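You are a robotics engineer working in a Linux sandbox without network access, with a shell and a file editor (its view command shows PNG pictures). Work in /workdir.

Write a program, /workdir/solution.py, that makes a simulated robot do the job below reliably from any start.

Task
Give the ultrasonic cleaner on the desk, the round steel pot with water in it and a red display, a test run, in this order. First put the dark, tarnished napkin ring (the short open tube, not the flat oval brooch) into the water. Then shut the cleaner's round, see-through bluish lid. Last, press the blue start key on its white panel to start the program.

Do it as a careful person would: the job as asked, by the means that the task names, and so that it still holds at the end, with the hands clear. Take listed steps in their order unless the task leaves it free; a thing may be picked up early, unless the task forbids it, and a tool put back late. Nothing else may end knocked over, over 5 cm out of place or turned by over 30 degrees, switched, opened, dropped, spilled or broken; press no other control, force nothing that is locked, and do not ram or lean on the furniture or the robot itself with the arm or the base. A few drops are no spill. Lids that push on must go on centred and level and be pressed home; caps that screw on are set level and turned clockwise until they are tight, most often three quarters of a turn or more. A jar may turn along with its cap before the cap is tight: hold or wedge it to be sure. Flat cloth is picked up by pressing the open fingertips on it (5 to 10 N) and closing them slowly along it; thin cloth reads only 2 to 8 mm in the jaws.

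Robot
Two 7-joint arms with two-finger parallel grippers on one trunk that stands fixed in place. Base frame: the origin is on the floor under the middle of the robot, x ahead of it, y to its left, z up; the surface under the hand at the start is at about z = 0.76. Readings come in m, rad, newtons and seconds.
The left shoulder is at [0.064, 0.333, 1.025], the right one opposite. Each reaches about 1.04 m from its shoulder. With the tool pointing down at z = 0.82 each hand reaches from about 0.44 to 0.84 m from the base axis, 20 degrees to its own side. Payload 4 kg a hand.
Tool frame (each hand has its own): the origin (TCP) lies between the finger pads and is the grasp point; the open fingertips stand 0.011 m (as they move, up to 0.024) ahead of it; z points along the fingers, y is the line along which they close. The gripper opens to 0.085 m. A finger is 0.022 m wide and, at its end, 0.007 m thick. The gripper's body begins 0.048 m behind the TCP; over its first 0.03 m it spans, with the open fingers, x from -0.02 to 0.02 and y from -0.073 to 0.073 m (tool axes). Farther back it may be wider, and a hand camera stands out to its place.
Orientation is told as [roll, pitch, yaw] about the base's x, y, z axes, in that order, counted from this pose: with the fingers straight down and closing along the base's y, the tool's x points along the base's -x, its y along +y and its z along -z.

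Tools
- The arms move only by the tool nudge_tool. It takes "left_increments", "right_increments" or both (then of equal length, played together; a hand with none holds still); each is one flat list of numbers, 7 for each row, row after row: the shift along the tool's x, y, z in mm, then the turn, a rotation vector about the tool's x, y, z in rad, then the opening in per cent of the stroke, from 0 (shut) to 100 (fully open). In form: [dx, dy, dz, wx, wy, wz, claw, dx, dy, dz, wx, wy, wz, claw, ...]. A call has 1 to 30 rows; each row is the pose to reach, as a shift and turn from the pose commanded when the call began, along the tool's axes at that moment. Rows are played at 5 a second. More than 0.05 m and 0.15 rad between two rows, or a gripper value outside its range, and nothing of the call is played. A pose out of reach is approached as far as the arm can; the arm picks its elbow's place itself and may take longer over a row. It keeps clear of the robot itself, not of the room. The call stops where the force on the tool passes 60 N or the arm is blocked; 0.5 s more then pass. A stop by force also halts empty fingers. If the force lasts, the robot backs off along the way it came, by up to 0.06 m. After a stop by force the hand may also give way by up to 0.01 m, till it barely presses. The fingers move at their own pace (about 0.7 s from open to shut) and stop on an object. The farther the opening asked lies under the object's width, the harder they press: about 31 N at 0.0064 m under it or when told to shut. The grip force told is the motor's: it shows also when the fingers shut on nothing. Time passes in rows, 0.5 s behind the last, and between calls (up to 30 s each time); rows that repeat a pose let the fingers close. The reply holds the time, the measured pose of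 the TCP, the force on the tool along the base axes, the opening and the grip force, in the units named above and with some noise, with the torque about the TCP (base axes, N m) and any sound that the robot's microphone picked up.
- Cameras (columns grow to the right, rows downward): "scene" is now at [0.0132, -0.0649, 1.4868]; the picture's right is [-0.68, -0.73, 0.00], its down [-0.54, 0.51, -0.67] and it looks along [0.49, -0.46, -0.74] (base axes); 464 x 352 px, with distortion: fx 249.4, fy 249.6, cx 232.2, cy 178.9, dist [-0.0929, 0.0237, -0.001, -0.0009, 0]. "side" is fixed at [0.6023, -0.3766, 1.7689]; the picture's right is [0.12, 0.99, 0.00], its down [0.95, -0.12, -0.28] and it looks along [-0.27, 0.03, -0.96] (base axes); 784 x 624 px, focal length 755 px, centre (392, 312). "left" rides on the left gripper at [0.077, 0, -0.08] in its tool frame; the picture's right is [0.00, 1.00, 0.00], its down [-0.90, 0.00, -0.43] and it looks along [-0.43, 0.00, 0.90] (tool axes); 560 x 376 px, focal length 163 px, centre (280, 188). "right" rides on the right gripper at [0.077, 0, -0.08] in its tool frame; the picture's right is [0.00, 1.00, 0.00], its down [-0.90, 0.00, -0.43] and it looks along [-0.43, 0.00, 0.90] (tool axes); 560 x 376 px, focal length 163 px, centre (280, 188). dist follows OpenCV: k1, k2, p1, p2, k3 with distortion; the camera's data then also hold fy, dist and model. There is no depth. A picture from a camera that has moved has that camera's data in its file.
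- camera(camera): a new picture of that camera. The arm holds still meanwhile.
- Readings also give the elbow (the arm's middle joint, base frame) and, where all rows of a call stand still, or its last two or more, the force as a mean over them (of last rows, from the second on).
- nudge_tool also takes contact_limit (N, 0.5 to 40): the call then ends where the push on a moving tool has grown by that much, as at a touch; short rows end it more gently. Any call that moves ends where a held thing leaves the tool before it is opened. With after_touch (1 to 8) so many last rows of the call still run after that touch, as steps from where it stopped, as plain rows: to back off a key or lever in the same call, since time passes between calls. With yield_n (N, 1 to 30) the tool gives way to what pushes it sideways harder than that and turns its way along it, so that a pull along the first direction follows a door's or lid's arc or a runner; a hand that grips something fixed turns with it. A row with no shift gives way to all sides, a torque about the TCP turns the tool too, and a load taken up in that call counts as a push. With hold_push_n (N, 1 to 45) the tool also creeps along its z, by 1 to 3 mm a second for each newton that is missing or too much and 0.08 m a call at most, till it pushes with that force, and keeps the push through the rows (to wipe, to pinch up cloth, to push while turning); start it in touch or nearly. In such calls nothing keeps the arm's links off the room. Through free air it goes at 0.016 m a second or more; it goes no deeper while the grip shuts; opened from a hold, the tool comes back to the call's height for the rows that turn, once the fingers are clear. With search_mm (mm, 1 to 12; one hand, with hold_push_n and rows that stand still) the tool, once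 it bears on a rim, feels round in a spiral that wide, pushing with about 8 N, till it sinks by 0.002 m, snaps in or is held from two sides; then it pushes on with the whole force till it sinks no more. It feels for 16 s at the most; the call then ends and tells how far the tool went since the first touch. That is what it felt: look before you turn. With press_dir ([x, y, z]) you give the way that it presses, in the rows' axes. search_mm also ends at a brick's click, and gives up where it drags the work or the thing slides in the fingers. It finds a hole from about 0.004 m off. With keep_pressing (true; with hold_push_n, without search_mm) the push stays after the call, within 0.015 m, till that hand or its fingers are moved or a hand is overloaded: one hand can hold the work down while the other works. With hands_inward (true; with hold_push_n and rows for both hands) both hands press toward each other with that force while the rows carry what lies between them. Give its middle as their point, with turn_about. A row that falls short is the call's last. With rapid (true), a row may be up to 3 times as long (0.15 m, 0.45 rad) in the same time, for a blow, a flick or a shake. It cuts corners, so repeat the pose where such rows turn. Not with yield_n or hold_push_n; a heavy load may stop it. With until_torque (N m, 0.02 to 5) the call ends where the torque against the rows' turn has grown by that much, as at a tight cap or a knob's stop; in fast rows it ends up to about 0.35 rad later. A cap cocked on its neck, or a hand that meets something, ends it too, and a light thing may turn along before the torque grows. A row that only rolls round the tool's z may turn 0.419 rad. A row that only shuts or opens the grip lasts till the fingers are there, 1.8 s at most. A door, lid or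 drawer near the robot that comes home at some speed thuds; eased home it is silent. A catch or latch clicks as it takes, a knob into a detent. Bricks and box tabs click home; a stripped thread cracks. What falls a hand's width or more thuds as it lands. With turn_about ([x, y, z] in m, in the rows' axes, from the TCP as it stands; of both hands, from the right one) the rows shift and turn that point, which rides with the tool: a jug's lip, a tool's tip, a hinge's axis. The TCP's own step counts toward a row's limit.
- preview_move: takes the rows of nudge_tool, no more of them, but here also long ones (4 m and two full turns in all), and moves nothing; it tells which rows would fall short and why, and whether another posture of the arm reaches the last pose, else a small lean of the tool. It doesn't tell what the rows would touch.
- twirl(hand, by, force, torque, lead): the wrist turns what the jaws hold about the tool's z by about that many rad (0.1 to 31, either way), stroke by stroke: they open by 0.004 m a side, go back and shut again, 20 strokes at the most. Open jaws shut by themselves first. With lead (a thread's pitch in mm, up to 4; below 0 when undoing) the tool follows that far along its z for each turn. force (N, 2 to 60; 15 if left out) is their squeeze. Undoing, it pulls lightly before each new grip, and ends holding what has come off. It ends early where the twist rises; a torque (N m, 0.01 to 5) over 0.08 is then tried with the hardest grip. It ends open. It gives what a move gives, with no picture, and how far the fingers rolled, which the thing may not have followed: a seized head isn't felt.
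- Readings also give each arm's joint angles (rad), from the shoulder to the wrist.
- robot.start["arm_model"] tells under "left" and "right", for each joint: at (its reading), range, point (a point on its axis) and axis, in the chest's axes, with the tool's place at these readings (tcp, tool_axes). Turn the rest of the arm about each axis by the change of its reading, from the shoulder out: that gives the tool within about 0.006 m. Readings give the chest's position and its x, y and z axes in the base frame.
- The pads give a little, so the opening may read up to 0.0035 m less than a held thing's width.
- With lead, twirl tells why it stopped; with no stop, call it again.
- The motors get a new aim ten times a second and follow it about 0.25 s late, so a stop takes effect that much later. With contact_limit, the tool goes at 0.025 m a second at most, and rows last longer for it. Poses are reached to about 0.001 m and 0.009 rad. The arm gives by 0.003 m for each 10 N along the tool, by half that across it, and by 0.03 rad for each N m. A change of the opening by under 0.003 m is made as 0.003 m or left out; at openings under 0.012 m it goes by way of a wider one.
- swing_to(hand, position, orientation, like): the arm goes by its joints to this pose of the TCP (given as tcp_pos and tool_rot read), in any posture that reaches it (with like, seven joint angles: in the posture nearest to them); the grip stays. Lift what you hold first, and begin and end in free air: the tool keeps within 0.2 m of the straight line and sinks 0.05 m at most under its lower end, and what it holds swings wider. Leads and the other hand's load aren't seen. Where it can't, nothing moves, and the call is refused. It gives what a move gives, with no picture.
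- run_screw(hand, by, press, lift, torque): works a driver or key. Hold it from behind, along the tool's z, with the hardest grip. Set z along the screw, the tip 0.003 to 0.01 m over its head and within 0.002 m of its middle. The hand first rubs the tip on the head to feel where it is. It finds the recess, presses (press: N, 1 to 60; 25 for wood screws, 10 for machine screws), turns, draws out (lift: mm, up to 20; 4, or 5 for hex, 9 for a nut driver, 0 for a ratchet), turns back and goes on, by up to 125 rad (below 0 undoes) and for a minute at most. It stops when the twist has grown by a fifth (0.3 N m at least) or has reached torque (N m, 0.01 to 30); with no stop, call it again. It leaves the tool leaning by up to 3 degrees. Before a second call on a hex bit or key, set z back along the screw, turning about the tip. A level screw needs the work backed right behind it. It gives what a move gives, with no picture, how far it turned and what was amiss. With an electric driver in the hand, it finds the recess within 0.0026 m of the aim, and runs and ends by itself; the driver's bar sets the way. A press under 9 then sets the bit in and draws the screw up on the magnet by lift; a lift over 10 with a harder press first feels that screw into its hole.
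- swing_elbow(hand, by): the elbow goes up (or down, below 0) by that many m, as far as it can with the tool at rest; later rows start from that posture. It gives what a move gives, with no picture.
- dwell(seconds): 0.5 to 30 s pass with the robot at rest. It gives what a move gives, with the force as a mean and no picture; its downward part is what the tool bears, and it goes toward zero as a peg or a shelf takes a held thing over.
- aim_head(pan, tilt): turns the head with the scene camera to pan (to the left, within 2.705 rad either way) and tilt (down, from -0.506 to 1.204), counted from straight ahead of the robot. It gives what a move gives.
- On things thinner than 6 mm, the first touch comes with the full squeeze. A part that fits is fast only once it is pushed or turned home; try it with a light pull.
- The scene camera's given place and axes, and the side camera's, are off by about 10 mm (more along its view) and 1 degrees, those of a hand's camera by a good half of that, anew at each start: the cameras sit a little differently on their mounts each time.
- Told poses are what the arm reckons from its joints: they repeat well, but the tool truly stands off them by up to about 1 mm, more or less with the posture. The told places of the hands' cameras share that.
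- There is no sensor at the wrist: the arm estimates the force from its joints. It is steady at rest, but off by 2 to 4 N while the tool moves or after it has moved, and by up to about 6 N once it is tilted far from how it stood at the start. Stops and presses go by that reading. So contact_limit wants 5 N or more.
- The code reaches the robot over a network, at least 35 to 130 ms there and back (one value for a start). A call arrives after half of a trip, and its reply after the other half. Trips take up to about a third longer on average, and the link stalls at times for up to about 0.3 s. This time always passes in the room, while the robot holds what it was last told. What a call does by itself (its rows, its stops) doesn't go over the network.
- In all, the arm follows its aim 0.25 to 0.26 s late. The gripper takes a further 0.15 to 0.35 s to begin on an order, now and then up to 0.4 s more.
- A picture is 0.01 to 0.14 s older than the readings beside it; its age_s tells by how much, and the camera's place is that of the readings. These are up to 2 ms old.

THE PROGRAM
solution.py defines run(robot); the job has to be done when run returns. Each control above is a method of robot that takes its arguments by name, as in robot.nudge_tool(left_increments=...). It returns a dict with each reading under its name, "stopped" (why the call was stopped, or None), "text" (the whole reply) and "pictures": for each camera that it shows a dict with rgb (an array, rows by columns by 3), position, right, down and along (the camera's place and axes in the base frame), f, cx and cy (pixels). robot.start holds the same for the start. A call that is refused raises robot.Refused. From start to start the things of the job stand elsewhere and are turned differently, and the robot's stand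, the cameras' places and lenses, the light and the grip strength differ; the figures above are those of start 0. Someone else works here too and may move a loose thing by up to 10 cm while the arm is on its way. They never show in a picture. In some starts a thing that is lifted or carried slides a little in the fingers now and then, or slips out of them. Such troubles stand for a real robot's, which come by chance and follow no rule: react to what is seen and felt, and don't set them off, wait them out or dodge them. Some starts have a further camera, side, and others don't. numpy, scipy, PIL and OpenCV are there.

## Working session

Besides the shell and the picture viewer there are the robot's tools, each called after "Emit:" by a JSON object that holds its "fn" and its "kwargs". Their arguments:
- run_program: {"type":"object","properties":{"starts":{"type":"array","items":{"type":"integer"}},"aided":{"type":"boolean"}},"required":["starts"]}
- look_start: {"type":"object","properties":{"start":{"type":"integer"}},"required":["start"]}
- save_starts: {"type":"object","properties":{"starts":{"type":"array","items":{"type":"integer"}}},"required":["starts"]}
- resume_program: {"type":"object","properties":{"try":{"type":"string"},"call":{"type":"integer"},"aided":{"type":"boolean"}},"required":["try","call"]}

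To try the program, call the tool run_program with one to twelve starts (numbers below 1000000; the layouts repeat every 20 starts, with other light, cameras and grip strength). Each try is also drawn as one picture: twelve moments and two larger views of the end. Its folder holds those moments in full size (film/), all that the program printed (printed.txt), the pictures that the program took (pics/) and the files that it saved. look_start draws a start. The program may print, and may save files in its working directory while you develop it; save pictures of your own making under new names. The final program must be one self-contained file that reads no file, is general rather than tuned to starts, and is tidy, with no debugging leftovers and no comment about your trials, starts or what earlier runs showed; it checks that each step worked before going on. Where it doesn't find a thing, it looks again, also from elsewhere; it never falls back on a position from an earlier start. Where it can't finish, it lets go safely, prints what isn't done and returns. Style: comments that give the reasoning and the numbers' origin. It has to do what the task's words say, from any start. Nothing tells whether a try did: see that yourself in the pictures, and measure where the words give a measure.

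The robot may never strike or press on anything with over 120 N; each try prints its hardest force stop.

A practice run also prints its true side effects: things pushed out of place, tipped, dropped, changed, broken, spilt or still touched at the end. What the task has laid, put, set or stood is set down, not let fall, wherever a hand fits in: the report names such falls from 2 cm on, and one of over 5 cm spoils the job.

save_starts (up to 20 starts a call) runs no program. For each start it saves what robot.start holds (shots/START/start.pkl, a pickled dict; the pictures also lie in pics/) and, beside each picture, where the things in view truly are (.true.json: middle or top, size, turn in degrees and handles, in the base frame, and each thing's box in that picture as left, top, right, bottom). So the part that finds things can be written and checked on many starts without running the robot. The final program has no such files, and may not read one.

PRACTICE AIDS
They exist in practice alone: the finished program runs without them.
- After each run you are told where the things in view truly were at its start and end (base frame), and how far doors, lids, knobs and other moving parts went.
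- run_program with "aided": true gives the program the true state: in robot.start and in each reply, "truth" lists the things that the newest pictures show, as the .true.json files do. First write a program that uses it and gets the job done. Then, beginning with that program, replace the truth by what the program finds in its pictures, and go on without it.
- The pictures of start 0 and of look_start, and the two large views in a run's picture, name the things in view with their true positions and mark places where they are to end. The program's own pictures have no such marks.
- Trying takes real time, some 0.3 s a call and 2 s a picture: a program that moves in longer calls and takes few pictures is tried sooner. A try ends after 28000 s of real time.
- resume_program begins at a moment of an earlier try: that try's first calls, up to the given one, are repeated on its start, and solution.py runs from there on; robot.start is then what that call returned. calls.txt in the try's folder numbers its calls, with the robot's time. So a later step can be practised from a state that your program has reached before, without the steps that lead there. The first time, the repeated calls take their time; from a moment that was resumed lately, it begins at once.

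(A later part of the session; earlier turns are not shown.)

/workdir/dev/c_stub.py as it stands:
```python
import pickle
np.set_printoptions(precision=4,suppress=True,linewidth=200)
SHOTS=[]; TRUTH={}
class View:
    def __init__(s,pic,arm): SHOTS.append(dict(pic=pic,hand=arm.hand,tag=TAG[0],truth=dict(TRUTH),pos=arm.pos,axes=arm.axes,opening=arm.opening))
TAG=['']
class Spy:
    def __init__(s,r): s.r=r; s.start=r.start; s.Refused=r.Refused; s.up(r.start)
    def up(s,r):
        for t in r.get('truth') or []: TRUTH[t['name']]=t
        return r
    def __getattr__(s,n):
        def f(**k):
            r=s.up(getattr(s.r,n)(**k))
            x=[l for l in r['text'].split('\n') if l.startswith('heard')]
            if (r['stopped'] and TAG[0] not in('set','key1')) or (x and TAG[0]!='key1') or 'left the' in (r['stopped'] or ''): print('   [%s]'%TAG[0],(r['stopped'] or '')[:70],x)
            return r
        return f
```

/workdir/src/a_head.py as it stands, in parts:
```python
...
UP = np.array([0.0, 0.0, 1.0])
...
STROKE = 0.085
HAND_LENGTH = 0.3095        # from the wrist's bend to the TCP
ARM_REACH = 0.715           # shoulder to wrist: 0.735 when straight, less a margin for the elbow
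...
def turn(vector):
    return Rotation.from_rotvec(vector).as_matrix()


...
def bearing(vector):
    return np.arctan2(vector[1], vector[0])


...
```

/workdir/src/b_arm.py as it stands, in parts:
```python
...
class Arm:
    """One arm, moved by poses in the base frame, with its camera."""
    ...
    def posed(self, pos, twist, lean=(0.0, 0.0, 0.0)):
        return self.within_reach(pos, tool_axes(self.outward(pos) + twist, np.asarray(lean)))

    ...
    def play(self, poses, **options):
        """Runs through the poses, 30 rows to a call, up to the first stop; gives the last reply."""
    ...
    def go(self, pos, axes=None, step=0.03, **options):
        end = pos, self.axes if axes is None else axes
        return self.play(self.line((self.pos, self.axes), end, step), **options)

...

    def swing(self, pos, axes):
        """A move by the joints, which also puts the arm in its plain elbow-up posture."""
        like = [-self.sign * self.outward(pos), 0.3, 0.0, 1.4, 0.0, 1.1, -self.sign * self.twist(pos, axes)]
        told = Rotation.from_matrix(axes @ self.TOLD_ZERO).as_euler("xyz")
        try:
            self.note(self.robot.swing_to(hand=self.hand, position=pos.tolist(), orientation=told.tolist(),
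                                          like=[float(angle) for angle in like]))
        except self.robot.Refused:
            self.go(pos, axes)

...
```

Emit:
{"fn": "run_program", "kwargs": {"starts": [9,10,6,8,11,14,18,7], "aided": true}}

```text
start 9: the program ran to its end; ended at 153 s after 79 calls; force stops 0; side effects: none; picture: runs/007_start9/film.png
truly, at the start (base frame, m): napkin ring middle [0.507, -0.224, 0.773], turned 78.0 degrees; ultrasonic bath top [0.46, -0.474, 0.825], turned 180.0 degrees; ultrasonic cleaner lid middle [0.46, -0.559, 0.954], turned to 105.0 degrees (shut 0.0, open 105.0); ultrasonic cleaner start key middle [0.428, -0.396, 0.823], slid to -0.0 (shut 0.0, open 0.003); silver cleaner cap middle [0.315, -0.394, 0.881], turned 180.0 degrees; ultrasonic cleaner middle [0.46, -0.458, 0.823], turned 180.0 degrees; ultrasonic cleaner plug middle [0.46, -0.662, 0.827], turned -180.0 degrees; silver cleaner bottle middle [0.315, -0.394, 0.823], turned 180.0 degrees; ultrasonic cleaner cord middle [0.454, -0.599, 0.769]; brooch middle [0.4, -0.274, 0.767], turned 90.0 degrees; cell charger plug middle [0.72, -0.662, 0.827], turned -180.0 degrees; cell charger middle [0.72, -0.489, 0.774], turned 180.0 degrees; rechargeable cell middle [0.693, -0.314, 0.77], turned 180.0 degrees; cell charger cord middle [0.726, -0.612, 0.769]
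truly, at the end (base frame, m): napkin ring middle [0.473, -0.495, 0.838], turned -91.0 degrees; ultrasonic bath top [0.461, -0.476, 0.825], turned 179.0 degrees; ultrasonic cleaner lid middle [0.461, -0.474, 0.89], turned to -0.0 degrees (shut 0.0, open 105.0); ultrasonic cleaner start key middle [0.43, -0.397, 0.823], slid to -0.0 (shut 0.0, open 0.003); silver cleaner cap middle [0.315, -0.394, 0.881], turned 180.0 degrees; silver cleaner bottle middle [0.315, -0.394, 0.823], turned 180.0 degrees; brooch middle [0.4, -0.274, 0.767], turned 90.0 degrees; ultrasonic cleaner middle [0.461, -0.459, 0.823], turned 179.0 degrees
truly, parts that move: ultrasonic cleaner lid turns from 0 (shut) to 105 (open) degrees: 105 at the start, -0 to 105 on the way, -0 at the end; ultrasonic cleaner start key slides from 0 (shut) to 3 (open) mm: -0 at the start, -0 to 2.1 on the way, -0 at the end; desk right side top drawer slides from 0 (shut) to 449 (open) mm: 0 at the start, 0 to 0 on the way, 0 at the end; telephone key erase slides from 0 (shut) to 3 (open) mm: -0 at the start, -0 to -0 on the way, -0 at the end; telephone key nine slides from 0 (shut) to 3 (open) mm: -0 at the start, -0 to -0 on the way, -0 at the end
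right lean 0.00 w 0.0000 0.0000 held [-0.0004 -0.0187  0.0321] true [-0.0471  0.0194  0.1778] 0
LOST
right lean 0.00 w 0.0065 0.0065 held [-0.0003 -0.0191  0.0335] true [-0.0001 -0.017   0.0213] 0
   [carry] stopped in row 14 (right hand): the arm was blocked (upper arm on some []
room 0.041 0.010 lean 0.00 dz 0.0618 w 0.0065
ring [-0.019 -0.012  0.078] 180
   [knob] stopped in row 1 (right hand): the arm was blocked (upper arm on somet []
   [arc]  ['heard: thud']
right slant 0.00 w 0.0155 0.0180 lid -0.0 moved [ 0.001  -0.002  -0.0175]
key dz -0.0022

start 10: the program ran to its end; ended at 143 s after 71 calls; force stops 0; side effects: none; picture: runs/007_start10/film.png
truly, at the start (base frame, m): napkin ring middle [0.528, -0.095, 0.773], turned -89.0 degrees; ultrasonic bath top [0.46, -0.474, 0.825], turned 180.0 degrees; ultrasonic cleaner lid middle [0.46, -0.559, 0.954], turned to 105.0 degrees (shut 0.0, open 105.0); ultrasonic cleaner start key middle [0.428, -0.396, 0.823], slid to -0.0 (shut 0.0, open 0.003); silver cleaner cap middle [0.315, -0.394, 0.881], turned 180.0 degrees; silver cleaner bottle middle [0.315, -0.394, 0.823], turned 180.0 degrees; brooch middle [0.4, -0.274, 0.767], turned 90.0 degrees; ultrasonic cleaner middle [0.46, -0.458, 0.823], turned 180.0 degrees
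truly, at the end (base frame, m): napkin ring middle [0.453, -0.502, 0.838], turned 26.0 degrees; ultrasonic bath top [0.46, -0.474, 0.825], turned -180.0 degrees; ultrasonic cleaner lid middle [0.46, -0.472, 0.89], turned to -0.0 degrees (shut 0.0, open 105.0); ultrasonic cleaner start key middle [0.428, -0.396, 0.823], slid to -0.0 (shut 0.0, open 0.003); silver cleaner cap middle [0.315, -0.394, 0.881], turned 180.0 degrees; silver cleaner bottle middle [0.315, -0.394, 0.823], turned 180.0 degrees; brooch middle [0.4, -0.274, 0.767], turned 90.0 degrees; ultrasonic cleaner middle [0.46, -0.458, 0.823], turned -180.0 degrees
truly, parts that move: ultrasonic cleaner lid turns from 0 (shut) to 105 (open) degrees: 105 at the start, -0 to 105 on the way, -0 at the end; ultrasonic cleaner start key slides from 0 (shut) to 3 (open) mm: -0 at the start, -0 to 2.1 on the way, -0 at the end; desk right side top drawer slides from 0 (shut) to 449 (open) mm: 0 at the start, 0 to 0 on the way, 0 at the end; telephone key erase slides from 0 (shut) to 3 (open) mm: -0 at the start, -0 to -0 on the way, -0 at the end; telephone key nine slides from 0 (shut) to 3 (open) mm: -0 at the start, -0 to -0 on the way, -0 at the end; telephone key zero slides from 0 (shut) to 3 (open) mm: -0 at the start, -0 to -0 on the way, -0 at the end
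right lean 0.00 w 0.0068 0.0068 held [ 0.0001 -0.0191  0.0324] true [ 0.0005 -0.0182  0.0202] 0
   [carry] stopped in row 20 (right hand): the arm was blocked (upper arm on some []
room 0.041 0.010 lean 0.00 dz 0.0603 w 0.0068
   [inpot] stopped in row 3 (right hand): the arm was blocked (upper arm on somet []
   [inpot] stopped in row 3 (right hand): the arm was blocked (upper arm on somet []
   [inpot] stopped (right hand): the arm was blocked (upper arm on something outs []
ring [-0.027  0.008  0.078] 180
   [survey] stopped in row 2 (right hand): the arm was blocked (upper arm on somet []
   [survey] stopped (right hand): the arm was blocked (upper arm on something outs []
   [survey] stopped in row 3 (right hand): the arm was blocked (upper arm on somet []
   [survey] stopped (right hand): the arm was blocked (upper arm on something outs []
   [arc]  ['heard: thud']
right slant 0.00 w 0.0164 0.0177 lid -0.0 moved [ 0.      0.     -6.2832]
key dz -0.0022

start 6: the program ran to its end; ended at 146 s after 67 calls; force stops 0; side effects: none; picture: runs/007_start6/film.png
truly, at the start (base frame, m): napkin ring middle [0.784, 0.087, 0.773], turned 28.0 degrees; ultrasonic bath top [0.696, -0.045, 0.825], turned -135.0 degrees; ultrasonic cleaner lid middle [0.756, -0.105, 0.954], turned to 105.0 degrees (shut 0.0, open 105.0); ultrasonic cleaner start key middle [0.618, -0.013, 0.823], slid to -0.0 (shut 0.0, open 0.003); silver cleaner cap middle [0.537, -0.091, 0.881], turned -135.0 degrees; silver cleaner bottle middle [0.537, -0.091, 0.823], turned -135.0 degrees; brooch middle [0.512, 0.054, 0.767], turned 135.0 degrees; ultrasonic cleaner middle [0.684, -0.034, 0.823], turned -135.0 degrees
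truly, at the end (base frame, m): napkin ring middle [0.689, -0.046, 0.838], turned -62.0 degrees; ultrasonic bath top [0.696, -0.045, 0.825], turned -135.0 degrees; ultrasonic cleaner lid middle [0.695, -0.044, 0.89], turned to -0.0 degrees (shut 0.0, open 105.0); ultrasonic cleaner start key middle [0.618, -0.013, 0.823], slid to -0.0 (shut 0.0, open 0.003); silver cleaner cap middle [0.537, -0.091, 0.881], turned -135.0 degrees; silver cleaner bottle middle [0.537, -0.091, 0.823], turned -135.0 degrees
truly, parts that move: ultrasonic cleaner lid turns from 0 (shut) to 105 (open) degrees: 105 at the start, -0 to 105 on the way, -0 at the end; ultrasonic cleaner start key slides from 0 (shut) to 3 (open) mm: -0 at the start, -0 to 2.6 on the way, -0 at the end; telephone key erase slides from 0 (shut) to 3 (open) mm: -0 at the start, -0 to -0 on the way, -0 at the end; telephone key nine slides from 0 (shut) to 3 (open) mm: -0 at the start, -0 to -0 on the way, -0 at the end; telephone key three slides from 0 (shut) to 3 (open) mm: -0 at the start, -0 to -0 on the way, -0 at the end; telephone key six slides from 0 (shut) to 3 (open) mm: -0 at the start, -0 to -0 on the way, -0 at the end; desk right side top drawer slides from 0 (shut) to 449 (open) mm: 0 at the start, 0 to 0 on the way, 0 at the end
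left lean 0.18 w 0.0081 0.0081 held [-0.0031  0.0185  0.031 ] true [-0.0006  0.0177  0.0177] 5
room 0.032 0.013 lean 0.16 dz -0.0011 w 0.0081
ring [0.0042 0.0057 0.078 ] 0
right slant 0.31 w 0.0178 0.0181 lid -0.0 moved [0. 0. 0.]
key dz -0.0029

start 8: the program ran to its end; ended at 142 s after 67 calls; force stops 0; side effects: none; picture: runs/007_start8/film.png
truly, at the start (base frame, m): napkin ring middle [0.743, 0.23, 0.773], turned -58.0 degrees; ultrasonic bath top [0.731, -0.01, 0.825], turned -135.0 degrees; ultrasonic cleaner lid middle [0.791, -0.07, 0.954], turned to 105.0 degrees (shut 0.0, open 105.0); ultrasonic cleaner start key middle [0.653, 0.023, 0.823], slid to -0.0 (shut 0.0, open 0.003); silver cleaner cap middle [0.572, -0.056, 0.881], turned -135.0 degrees; brooch middle [0.547, 0.089, 0.767], turned 135.0 degrees; silver cleaner bottle middle [0.572, -0.056, 0.823], turned -135.0 degrees; ultrasonic cleaner middle [0.719, 0.002, 0.823], turned -135.0 degrees
truly, at the end (base frame, m): napkin ring middle [0.73, -0.01, 0.838], turned 16.0 degrees; ultrasonic bath top [0.731, -0.01, 0.825], turned -135.0 degrees; ultrasonic cleaner lid middle [0.73, -0.009, 0.89], turned to -0.0 degrees (shut 0.0, open 105.0); ultrasonic cleaner start key middle [0.653, 0.022, 0.823], slid to -0.0 (shut 0.0, open 0.003); silver cleaner cap middle [0.572, -0.056, 0.881], turned -135.0 degrees
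truly, parts that move: ultrasonic cleaner lid turns from 0 (shut) to 105 (open) degrees: 105 at the start, -0 to 105 on the way, -0 at the end; ultrasonic cleaner start key slides from 0 (shut) to 3 (open) mm: -0 at the start, -0 to 2.3 on the way, -0 at the end; telephone key erase slides from 0 (shut) to 3 (open) mm: -0 at the start, -0 to -0 on the way, -0 at the end; telephone key nine slides from 0 (shut) to 3 (open) mm: -0 at the start, -0 to -0 on the way, -0 at the end; telephone key six slides from 0 (shut) to 3 (open) mm: -0 at the start, -0 to -0 on the way, -0 at the end; telephone key zero slides from 0 (shut) to 3 (open) mm: -0 at the start, -0 to -0 on the way, -0 at the end; telephone key three slides from 0 (shut) to 3 (open) mm: -0 at the start, -0 to -0 on the way, -0 at the end; telephone key eight slides from 0 (shut) to 3 (open) mm: -0 at the start, -0 to -0 on the way, -0 at the end
left lean 0.00 w 0.0073 0.0073 held [ 0.0001 -0.0188  0.033 ] true [-0.0009 -0.0186  0.0204] 3
room 0.039 0.015 lean 0.21 dz 0.0003 w 0.0073
ring [0.0021 0.0007 0.078 ] 0
right slant 0.47 w 0.0175 0.0175 lid -0.0 moved [0. 0. 0.]
key dz -0.0026

start 11: the program ran to its end; ended at 141 s after 66 calls; force stops 0; side effects: none; picture: runs/007_start11/film.png
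truly, at the start (base frame, m): napkin ring middle [0.37, 0.165, 0.773], turned -137.0 degrees; ultrasonic bath top [0.696, -0.045, 0.825], turned -135.0 degrees; ultrasonic cleaner lid middle [0.756, -0.105, 0.954], turned to 105.0 degrees (shut 0.0, open 105.0); ultrasonic cleaner start key middle [0.618, -0.013, 0.823], slid to -0.0 (shut 0.0, open 0.003); silver cleaner cap middle [0.537, -0.091, 0.881], turned -135.0 degrees; silver cleaner bottle middle [0.537, -0.091, 0.823], turned -135.0 degrees; brooch middle [0.512, 0.054, 0.767], turned 135.0 degrees; ultrasonic cleaner middle [0.684, -0.034, 0.823], turned -135.0 degrees
truly, at the end (base frame, m): napkin ring middle [0.682, -0.045, 0.838], turned -102.0 degrees; ultrasonic bath top [0.696, -0.045, 0.825], turned -135.0 degrees; ultrasonic cleaner lid middle [0.694, -0.043, 0.89], turned to -0.0 degrees (shut 0.0, open 105.0); ultrasonic cleaner start key middle [0.618, -0.013, 0.823], slid to -0.0 (shut 0.0, open 0.003); silver cleaner cap middle [0.537, -0.091, 0.881], turned -135.0 degrees; silver cleaner bottle middle [0.537, -0.091, 0.823], turned -135.0 degrees
truly, parts that move: ultrasonic cleaner lid turns from 0 (shut) to 105 (open) degrees: 105 at the start, -0 to 105 on the way, -0 at the end; ultrasonic cleaner start key slides from 0 (shut) to 3 (open) mm: -0 at the start, -0 to 2.7 on the way, -0 at the end; desk right side top drawer slides from 0 (shut) to 449 (open) mm: 0 at the start, 0 to 0 on the way, 0 at the end
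right lean 0.00 w 0.0072 0.0072 held [ 0.0004 -0.0188  0.0329] true [-0.0003 -0.0181  0.0198] 0
room 0.041 0.011 lean 0.01 dz 0.0002 w 0.0065
ring [0.0099 0.0099 0.078 ] 0
right slant 0.31 w 0.0176 0.0180 lid -0.0 moved [0. 0. 0.]
key dz -0.0030

start 14: the program ran to its end; ended at 139 s after 66 calls; force stops 0; side effects: none; picture: runs/007_start14/film.png
truly, at the start (base frame, m): napkin ring middle [0.549, 0.151, 0.773], turned -91.0 degrees; ultrasonic bath top [0.767, -0.045, 0.825], turned -135.0 degrees; ultrasonic cleaner lid middle [0.827, -0.105, 0.954], turned to 105.0 degrees (shut 0.0, open 105.0); ultrasonic cleaner start key middle [0.689, -0.013, 0.823], slid to -0.0 (shut 0.0, open 0.003); silver cleaner cap middle [0.607, -0.091, 0.881], turned -135.0 degrees
truly, at the end (base frame, m): napkin ring middle [0.769, -0.039, 0.838], turned -38.0 degrees; ultrasonic bath top [0.767, -0.045, 0.825], turned -135.0 degrees; ultrasonic cleaner lid middle [0.765, -0.044, 0.89], turned to -0.0 degrees (shut 0.0, open 105.0); ultrasonic cleaner start key middle [0.689, -0.013, 0.823], slid to -0.0 (shut 0.0, open 0.003); silver cleaner cap middle [0.607, -0.091, 0.881], turned -135.0 degrees
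truly, parts that move: ultrasonic cleaner lid turns from 0 (shut) to 105 (open) degrees: 105 at the start, -0 to 105 on the way, -0 at the end; ultrasonic cleaner start key slides from 0 (shut) to 3 (open) mm: -0 at the start, -0 to 1.6 on the way, -0 at the end; desk right side top drawer slides from 0 (shut) to 449 (open) mm: 0 at the start, 0 to 0 on the way, 0 at the end; telephone key three slides from 0 (shut) to 3 (open) mm: -0 at the start, -0 to -0 on the way, -0 at the end
right lean 0.00 w 0.0076 0.0076 held [ 0.0001 -0.0187  0.0328] true [ 0.0004 -0.019   0.0188] 2
room 0.039 0.015 lean 0.26 dz -0.0004 w 0.0076
ring [ 0.0028 -0.0057  0.078 ] 0
right slant 0.52 w 0.0176 0.0176 lid -0.0 moved [0. 0. 0.]
key dz -0.0016

start 18: the program ran to its end; ended at 146 s after 74 calls; force stops 0; side effects: none; picture: runs/007_start18/film.png
truly, at the start (base frame, m): napkin ring middle [0.539, 0.24, 0.773], turned 115.0 degrees; ultrasonic bath top [0.696, -0.116, 0.825], turned -135.0 degrees; ultrasonic cleaner lid middle [0.756, -0.176, 0.954], turned to 105.0 degrees (shut 0.0, open 105.0); ultrasonic cleaner start key middle [0.618, -0.083, 0.823], slid to -0.0 (shut 0.0, open 0.003); silver cleaner cap middle [0.537, -0.162, 0.881], turned -135.0 degrees; silver cleaner bottle middle [0.537, -0.162, 0.823], turned -135.0 degrees
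truly, at the end (base frame, m): napkin ring middle [0.683, -0.112, 0.838], turned 162.0 degrees; ultrasonic bath top [0.696, -0.114, 0.825], turned -134.0 degrees; ultrasonic cleaner lid middle [0.694, -0.112, 0.89], turned to -0.0 degrees (shut 0.0, open 105.0); ultrasonic cleaner start key middle [0.617, -0.083, 0.823], slid to -0.0 (shut 0.0, open 0.003); silver cleaner cap middle [0.537, -0.162, 0.881], turned -135.0 degrees; silver cleaner bottle middle [0.537, -0.162, 0.823], turned -135.0 degrees
truly, parts that move: ultrasonic cleaner lid turns from 0 (shut) to 105 (open) degrees: 105 at the start, -0 to 105 on the way, -0 at the end; ultrasonic cleaner start key slides from 0 (shut) to 3 (open) mm: -0 at the start, -0 to 2.4 on the way, -0 at the end; telephone key erase slides from 0 (shut) to 3 (open) mm: -0 at the start, -0 to -0 on the way, -0 at the end; telephone key nine slides from 0 (shut) to 3 (open) mm: -0 at the start, -0 to -0 on the way, -0 at the end; desk right side top drawer slides from 0 (shut) to 449 (open) mm: 0 at the start, 0 to 0 on the way, 0 at the end; telephone key zero slides from 0 (shut) to 3 (open) mm: -0 at the start, -0 to -0 on the way, -0 at the end; telephone key eight slides from 0 (shut) to 3 (open) mm: -0 at the start, -0 to -0 on the way, -0 at the end; telephone key play slides from 0 (shut) to 3 (open) mm: -0 at the start, -0 to -0 on the way, -0 at the end
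MOVED [0.539 0.24  0.76 ] [0.545, 0.295, 0.773]
right lean 0.34 w 0.0084 0.0084 held [-0.0054 -0.0191  0.0319] true [-0.0022 -0.0172  0.0182] 5
room 0.040 0.010 lean 0.00 dz 0.0051 w 0.0084
ring [0.0106 0.0078 0.078 ] 0
right slant 0.26 w 0.0176 0.0176 lid -0.0 moved [0.     0.002  0.0175]
key dz -0.0024

start 7: the program ran to its end; ended at 163 s after 82 calls; force stops 0; side effects: none; picture: runs/007_start7/film.png
truly, at the start (base frame, m): napkin ring middle [0.469, -0.108, 0.773], turned -35.0 degrees; ultrasonic bath top [0.46, -0.474, 0.825], turned 180.0 degrees; ultrasonic cleaner lid middle [0.46, -0.559, 0.954], turned to 105.0 degrees (shut 0.0, open 105.0); ultrasonic cleaner start key middle [0.428, -0.396, 0.823], slid to -0.0 (shut 0.0, open 0.003); silver cleaner cap middle [0.315, -0.394, 0.881], turned 180.0 degrees; silver cleaner bottle middle [0.315, -0.394, 0.823], turned 180.0 degrees; ultrasonic cleaner middle [0.46, -0.458, 0.823], turned 180.0 degrees; brooch middle [0.4, -0.274, 0.767], turned 90.0 degrees
truly, at the end (base frame, m): napkin ring middle [0.446, -0.467, 0.838], turned 5.0 degrees; ultrasonic bath top [0.46, -0.474, 0.825], turned -180.0 degrees; ultrasonic cleaner lid middle [0.46, -0.472, 0.89], turned to -0.0 degrees (shut 0.0, open 105.0); ultrasonic cleaner start key middle [0.428, -0.396, 0.823], slid to -0.0 (shut 0.0, open 0.003); silver cleaner cap middle [0.315, -0.394, 0.881], turned 180.0 degrees; silver cleaner bottle middle [0.315, -0.394, 0.823], turned 180.0 degrees; brooch middle [0.4, -0.274, 0.767], turned 90.0 degrees; ultrasonic cleaner middle [0.46, -0.457, 0.823], turned -180.0 degrees
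truly, parts that move: ultrasonic cleaner lid turns from 0 (shut) to 105 (open) degrees: 105 at the start, -0 to 105 on the way, -0 at the end; ultrasonic cleaner start key slides from 0 (shut) to 3 (open) mm: -0 at the start, -0 to 2.6 on the way, -0 at the end; desk right side top drawer slides from 0 (shut) to 449 (open) mm: 0 at the start, 0 to 0 on the way, 0 at the end; telephone key erase slides from 0 (shut) to 3 (open) mm: -0 at the start, -0 to -0 on the way, -0 at the end; telephone key nine slides from 0 (shut) to 3 (open) mm: -0 at the start, -0 to -0 on the way, -0 at the end
right lean 0.00 w 0.0067 0.0064 held [ 0.0001 -0.0188  0.0323] true [ 0.     -0.0169  0.0195] 0
   [carry] stopped in row 9 (right hand): the held thing left the tool; the comma ['heard: thud']
LOST
right lean 0.00 w 0.0077 0.0077 held [-0.0001 -0.0174  0.0334] true [ 0.     -0.0187  0.0206] 0
room 0.041 0.010 lean 0.00 dz 0.0011 w 0.0072
ring [0.007 0.014 0.078] 0
   [survey] stopped in row 14 (right hand): the arm was blocked (upper arm on some []
   [arc]  ['heard: thud']
right slant 0.00 w 0.0176 0.0176 lid -0.0 moved [ 0.      0.     -6.2832]
key dz -0.0027
```

View /workdir/runs/007_start10/film.png

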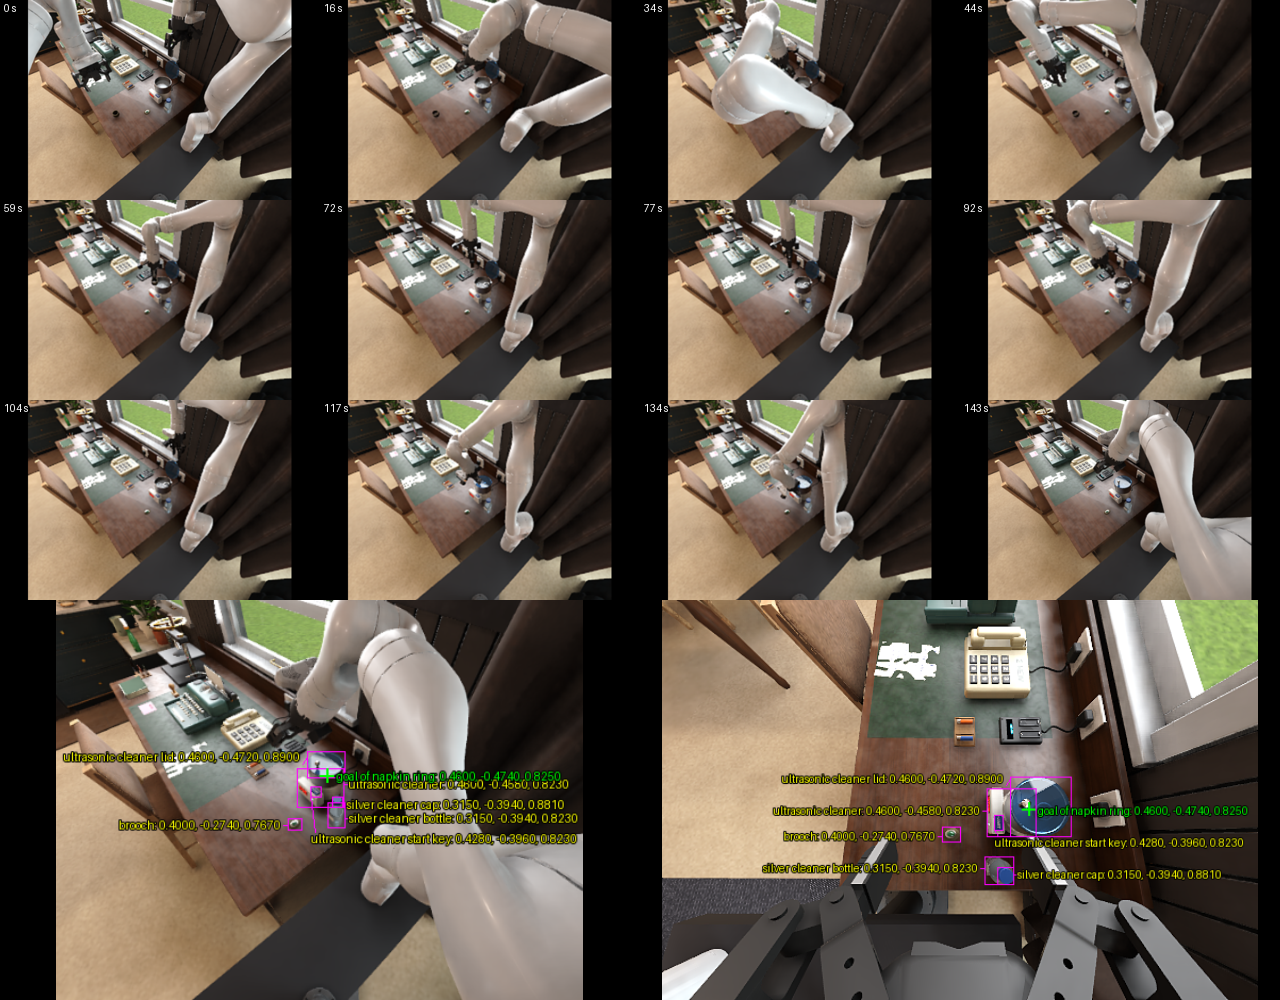

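```bash
cd /workdir
sed -n 20,48p runs/007_start10/calls.txt | tr '\n' ';'
```

```text
20 47.4 s nudge_tool;21 47.5 s camera;22 50.6 s nudge_tool;23 52.0 s nudge_tool;24 53.8 s nudge_tool;25 53.9 s camera;26 59.2 s nudge_tool;27 59.3 s camera;28 62.4 s nudge_tool;29 65.3 s nudge_tool;30 66.5 s nudge_tool;31 68.1 s nudge_tool;32 70.0 s nudge_tool;33 71.6 s nudge_tool;34 73.5 s nudge_tool;35 74.9 s swing_to;36 75.0 s camera;37 76.9 s nudge_tool;38 79.3 s swing_to;39 79.5 s camera;40 81.4 s nudge_tool;41 83.9 s swing_to;42 84.0 s camera;43 86.6 s nudge_tool;44 86.8 s camera;45 92.4 s nudge_tool;46 92.5 s camera;47 97.5 s nudge_tool;48 97.7 s camera;
```

```bash
cd /workdir; python3 - <<'E'
s=open('src/b_arm.py').read()
old=s[s.index("    def swing(self"):s.index("        told = Rotation.from_matrix(axes")]
new='''    def upright(self, pos, axes):
        """The joint angles for this pose with the elbow straight over the line from shoulder to wrist."""
        wrist = pos - HAND_LENGTH * axes[:, 2] - self.shoulder
        span = min(np.linalg.norm(wrist), UPPER_ARM + FOREARM)
        bend = np.arccos(np.clip((span ** 2 - UPPER_ARM ** 2 - FOREARM ** 2) / (2 * UPPER_ARM * FOREARM), -1, 1))
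        tilt = (np.arctan2(np.hypot(*wrist[:2]), wrist[2])
                - np.arctan2(FOREARM * np.sin(bend), UPPER_ARM + FOREARM * np.cos(bend)))
        forearm = turn(bearing(wrist) * UP) @ turn([0.0, tilt + bend, 0.0])
        roll, nod, spin = Rotation.from_matrix(forearm.T @ axes @ turn(np.pi * UP)).as_euler("ZYZ")
        return np.array([-self.sign * bearing(wrist), tilt, 0.0, bend, self.sign * roll, nod, self.sign * spin])

    def swing(self, pos, axes):
        """A move by the joints, which also puts the arm in its plain elbow-up posture."""
        like = self.upright(pos, axes)
'''
s=s.replace(old,new)
open('src/b_arm.py','w').write(s)
s=open('src/a_head.py').read()
s=s.replace("HAND_LENGTH = ","UPPER_ARM, FOREARM = 0.4208, 0.3144\nHAND_LENGTH = ")
open('src/a_head.py','w').write(s)
E
cat > dev/e5.py <<'E'
def run(robot):
    L,A=[Arm(robot,h) for h in('left','right')]
    last={}
    note=A.note
    def n2(r): last.update(r); return note(r)
    A.note=n2
    def show(t): print(t,'t',last['time_s'],'q',np.round(last['right_joint angles'],2),'planar',A.upright(A.pos,A.axes).round(2),'elbow',np.round(last['right_elbow'],2),(last['stopped'] or '')[30:170])
    p=np.array([0.4,0.3,1.15]); L.swing(p,L.posed(p,0))
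    p=np.array([0.53,-0.1,0.95]); A.swing(p,A.posed(p,0)); show('swing')
    A.play([(A.pos,A.axes)]*20); show('still')
    A.go(A.pos-0.1*UP,step=0.005); show('down')
    A.go(A.pos+0.1*UP,step=0.005); show('up')
    A.swing(p,A.posed(p,0)); show('swing')
    e=np.array([0.46,-0.44,0.95])
    for t in(.25,.5,.75,1): q=p+(e-p)*t; A.go(q,A.posed(q,t*1.0)); show('carry')
    A.note(robot.swing_elbow(hand='right',by=0.2)); show('elbow up'); print(last['text'].split('\n')[-1])
    A.swing(A.pos,A.axes); show('swing')
    A.go(A.pos+0.12*UP); show('up')
    A.go(A.pos,A.posed(A.pos,-1.0)); show('twist')
    A.swing(A.pos,A.axes); show('swing')
E
cat src/a_head.py src/b_arm.py dev/c_stub.py src/d_plan.py dev/e5.py > solution.py
```

```text
(no output)
```

Emit:
{"fn": "run_program", "kwargs": {"starts": [10], "aided": true}}

```text
start 10: the program ran to its end; ended at 47 s after 15 calls; force stops 0; side effects: none; picture: runs/008_start10/film.png
truly, at the start (base frame, m): napkin ring middle [0.528, -0.095, 0.773], turned -89.0 degrees; ultrasonic bath top [0.46, -0.474, 0.825], turned 180.0 degrees; ultrasonic cleaner lid middle [0.46, -0.559, 0.954], turned to 105.0 degrees (shut 0.0, open 105.0); ultrasonic cleaner start key middle [0.428, -0.396, 0.823], slid to -0.0 (shut 0.0, open 0.003); silver cleaner cap middle [0.315, -0.394, 0.881], turned 180.0 degrees; silver cleaner bottle middle [0.315, -0.394, 0.823], turned 180.0 degrees; brooch middle [0.4, -0.274, 0.767], turned 90.0 degrees; ultrasonic cleaner middle [0.46, -0.458, 0.823], turned 180.0 degrees
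truly, at the end (base frame, m): napkin ring middle [0.48, -0.073, 0.773], turned -85.0 degrees; ultrasonic bath top [0.46, -0.474, 0.825], turned 180.0 degrees; ultrasonic cleaner lid middle [0.46, -0.559, 0.954], turned to 105.0 degrees (shut 0.0, open 105.0); ultrasonic cleaner start key middle [0.428, -0.396, 0.823], slid to -0.0 (shut 0.0, open 0.003); silver cleaner cap middle [0.315, -0.394, 0.881], turned 180.0 degrees; ultrasonic cleaner middle [0.46, -0.458, 0.823], turned 180.0 degrees; silver cleaner bottle middle [0.315, -0.394, 0.823], turned 180.0 degrees; ultrasonic cleaner plug middle [0.46, -0.662, 0.827], turned -180.0 degrees; ultrasonic cleaner cord middle [0.454, -0.599, 0.769]; brooch middle [0.4, -0.274, 0.767], turned 90.0 degrees; rechargeable cell middle [0.693, -0.314, 0.77], turned 180.0 degrees; cell charger middle [0.72, -0.489, 0.774], turned 180.0 degrees; cell charger plug middle [0.72, -0.662, 0.827], turned -180.0 degrees; cell tray middle [0.72, -0.314, 0.764], turned -180.0 degrees; rechargeable cell middle [0.751, -0.314, 0.77], turned 180.0 degrees; cell charger cord middle [0.726, -0.612, 0.769]
truly, parts that move: ultrasonic cleaner lid turns from 0 (shut) to 105 (open) degrees: 105 at the start, 105 to 105 on the way, 105 at the end; ultrasonic cleaner start key slides from 0 (shut) to 3 (open) mm: -0 at the start, -0 to -0 on the way, -0 at the end; desk right side top drawer slides from 0 (shut) to 449 (open) mm: 0 at the start, 0 to 0 on the way, 0 at the end; telephone key erase slides from 0 (shut) to 3 (open) mm: -0 at the start, -0 to -0 on the way, -0 at the end; telephone key nine slides from 0 (shut) to 3 (open) mm: -0 at the start, -0 to -0 on the way, -0 at the end
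swing t 16.1 q [ 0.44  0.58 -0.01  1.37  0.    1.19  0.  ] planar [ 0.45  0.58  0.    1.37 -0.    1.19  0.  ] elbow [ 0.27 -0.24  1.38] 
still t 20.7 q [ 0.44  0.58 -0.01  1.37  0.    1.19  0.  ] planar [ 0.45  0.58  0.    1.37 -0.    1.19  0.  ] elbow [ 0.27 -0.24  1.38] 
down t 25.3 q [ 0.44  0.7  -0.02  1.51  0.01  0.93 -0.  ] planar [ 0.45  0.7   0.    1.51 -0.    0.93  0.01] elbow [ 0.31 -0.22  1.35] 
up t 30.0 q [ 0.44  0.58 -0.02  1.37  0.01  1.19 -0.  ] planar [ 0.45  0.58  0.    1.37 -0.    1.19  0.  ] elbow [ 0.27 -0.24  1.38] 
swing t 30.8 q [ 0.44  0.58 -0.02  1.37  0.01  1.19 -0.  ] planar [ 0.45  0.58  0.    1.37 -0.    1.19  0.  ] elbow [ 0.27 -0.24  1.38] 
carry t 32.2 q [ 0.28  0.48 -0.04  1.56  0.02  1.11  0.23] planar [0.31 0.47 0.   1.55 0.   1.11 0.24] elbow [ 0.25 -0.28  1.4 ] 
carry t 33.8 q [ 0.11  0.4  -0.04  1.68  0.02  1.06  0.48] planar [0.14 0.4  0.   1.68 0.   1.06 0.5 ] elbow [ 0.22 -0.32  1.41] 
carry t 35.4 q [-0.09  0.36 -0.03  1.74  0.01  1.04  0.75] planar [-0.06  0.36  0.    1.74 -0.    1.04  0.76] elbow [ 0.21 -0.35  1.42] 
carry t 37.1 q [-0.27  0.35  0.    1.75  0.    1.04  1.  ] planar [-0.26  0.35  0.    1.75  0.    1.04  0.99] elbow [ 0.2  -0.37  1.42] 
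elbow up t 38.0 q [-0.26  0.35  0.    1.75  0.    1.04  1.  ] planar [-0.26  0.35  0.    1.75  0.01  1.04  0.99] elbow [ 0.2  -0.37  1.42] 
head pan, tilt: [-0.703, 0.932]
swing t 38.9 q [-0.26  0.35  0.    1.75  0.    1.04  1.  ] planar [-0.26  0.35  0.    1.75  0.01  1.04  0.99] elbow [ 0.2  -0.37  1.42] 
up t 40.5 q [-0.26  0.26  0.    1.48  0.    1.41  1.  ] planar [-0.26  0.25  0.    1.48  0.01  1.41  0.99] elbow [ 0.16 -0.36  1.43] 
twist t 45.3 q [-0.04  0.25  0.3   1.49 -0.08  1.41 -0.92] planar [-0.27  0.25  0.    1.48 -0.    1.41 -1.  ] elbow [ 0.17 -0.34  1.43] 
swing t 46.8 q [-0.24  0.25  0.04  1.48 -0.01  1.41 -0.98] planar [-0.27  0.25  0.    1.48 -0.    1.41 -1.  ] elbow [ 0.16 -0.36  1.43]
```

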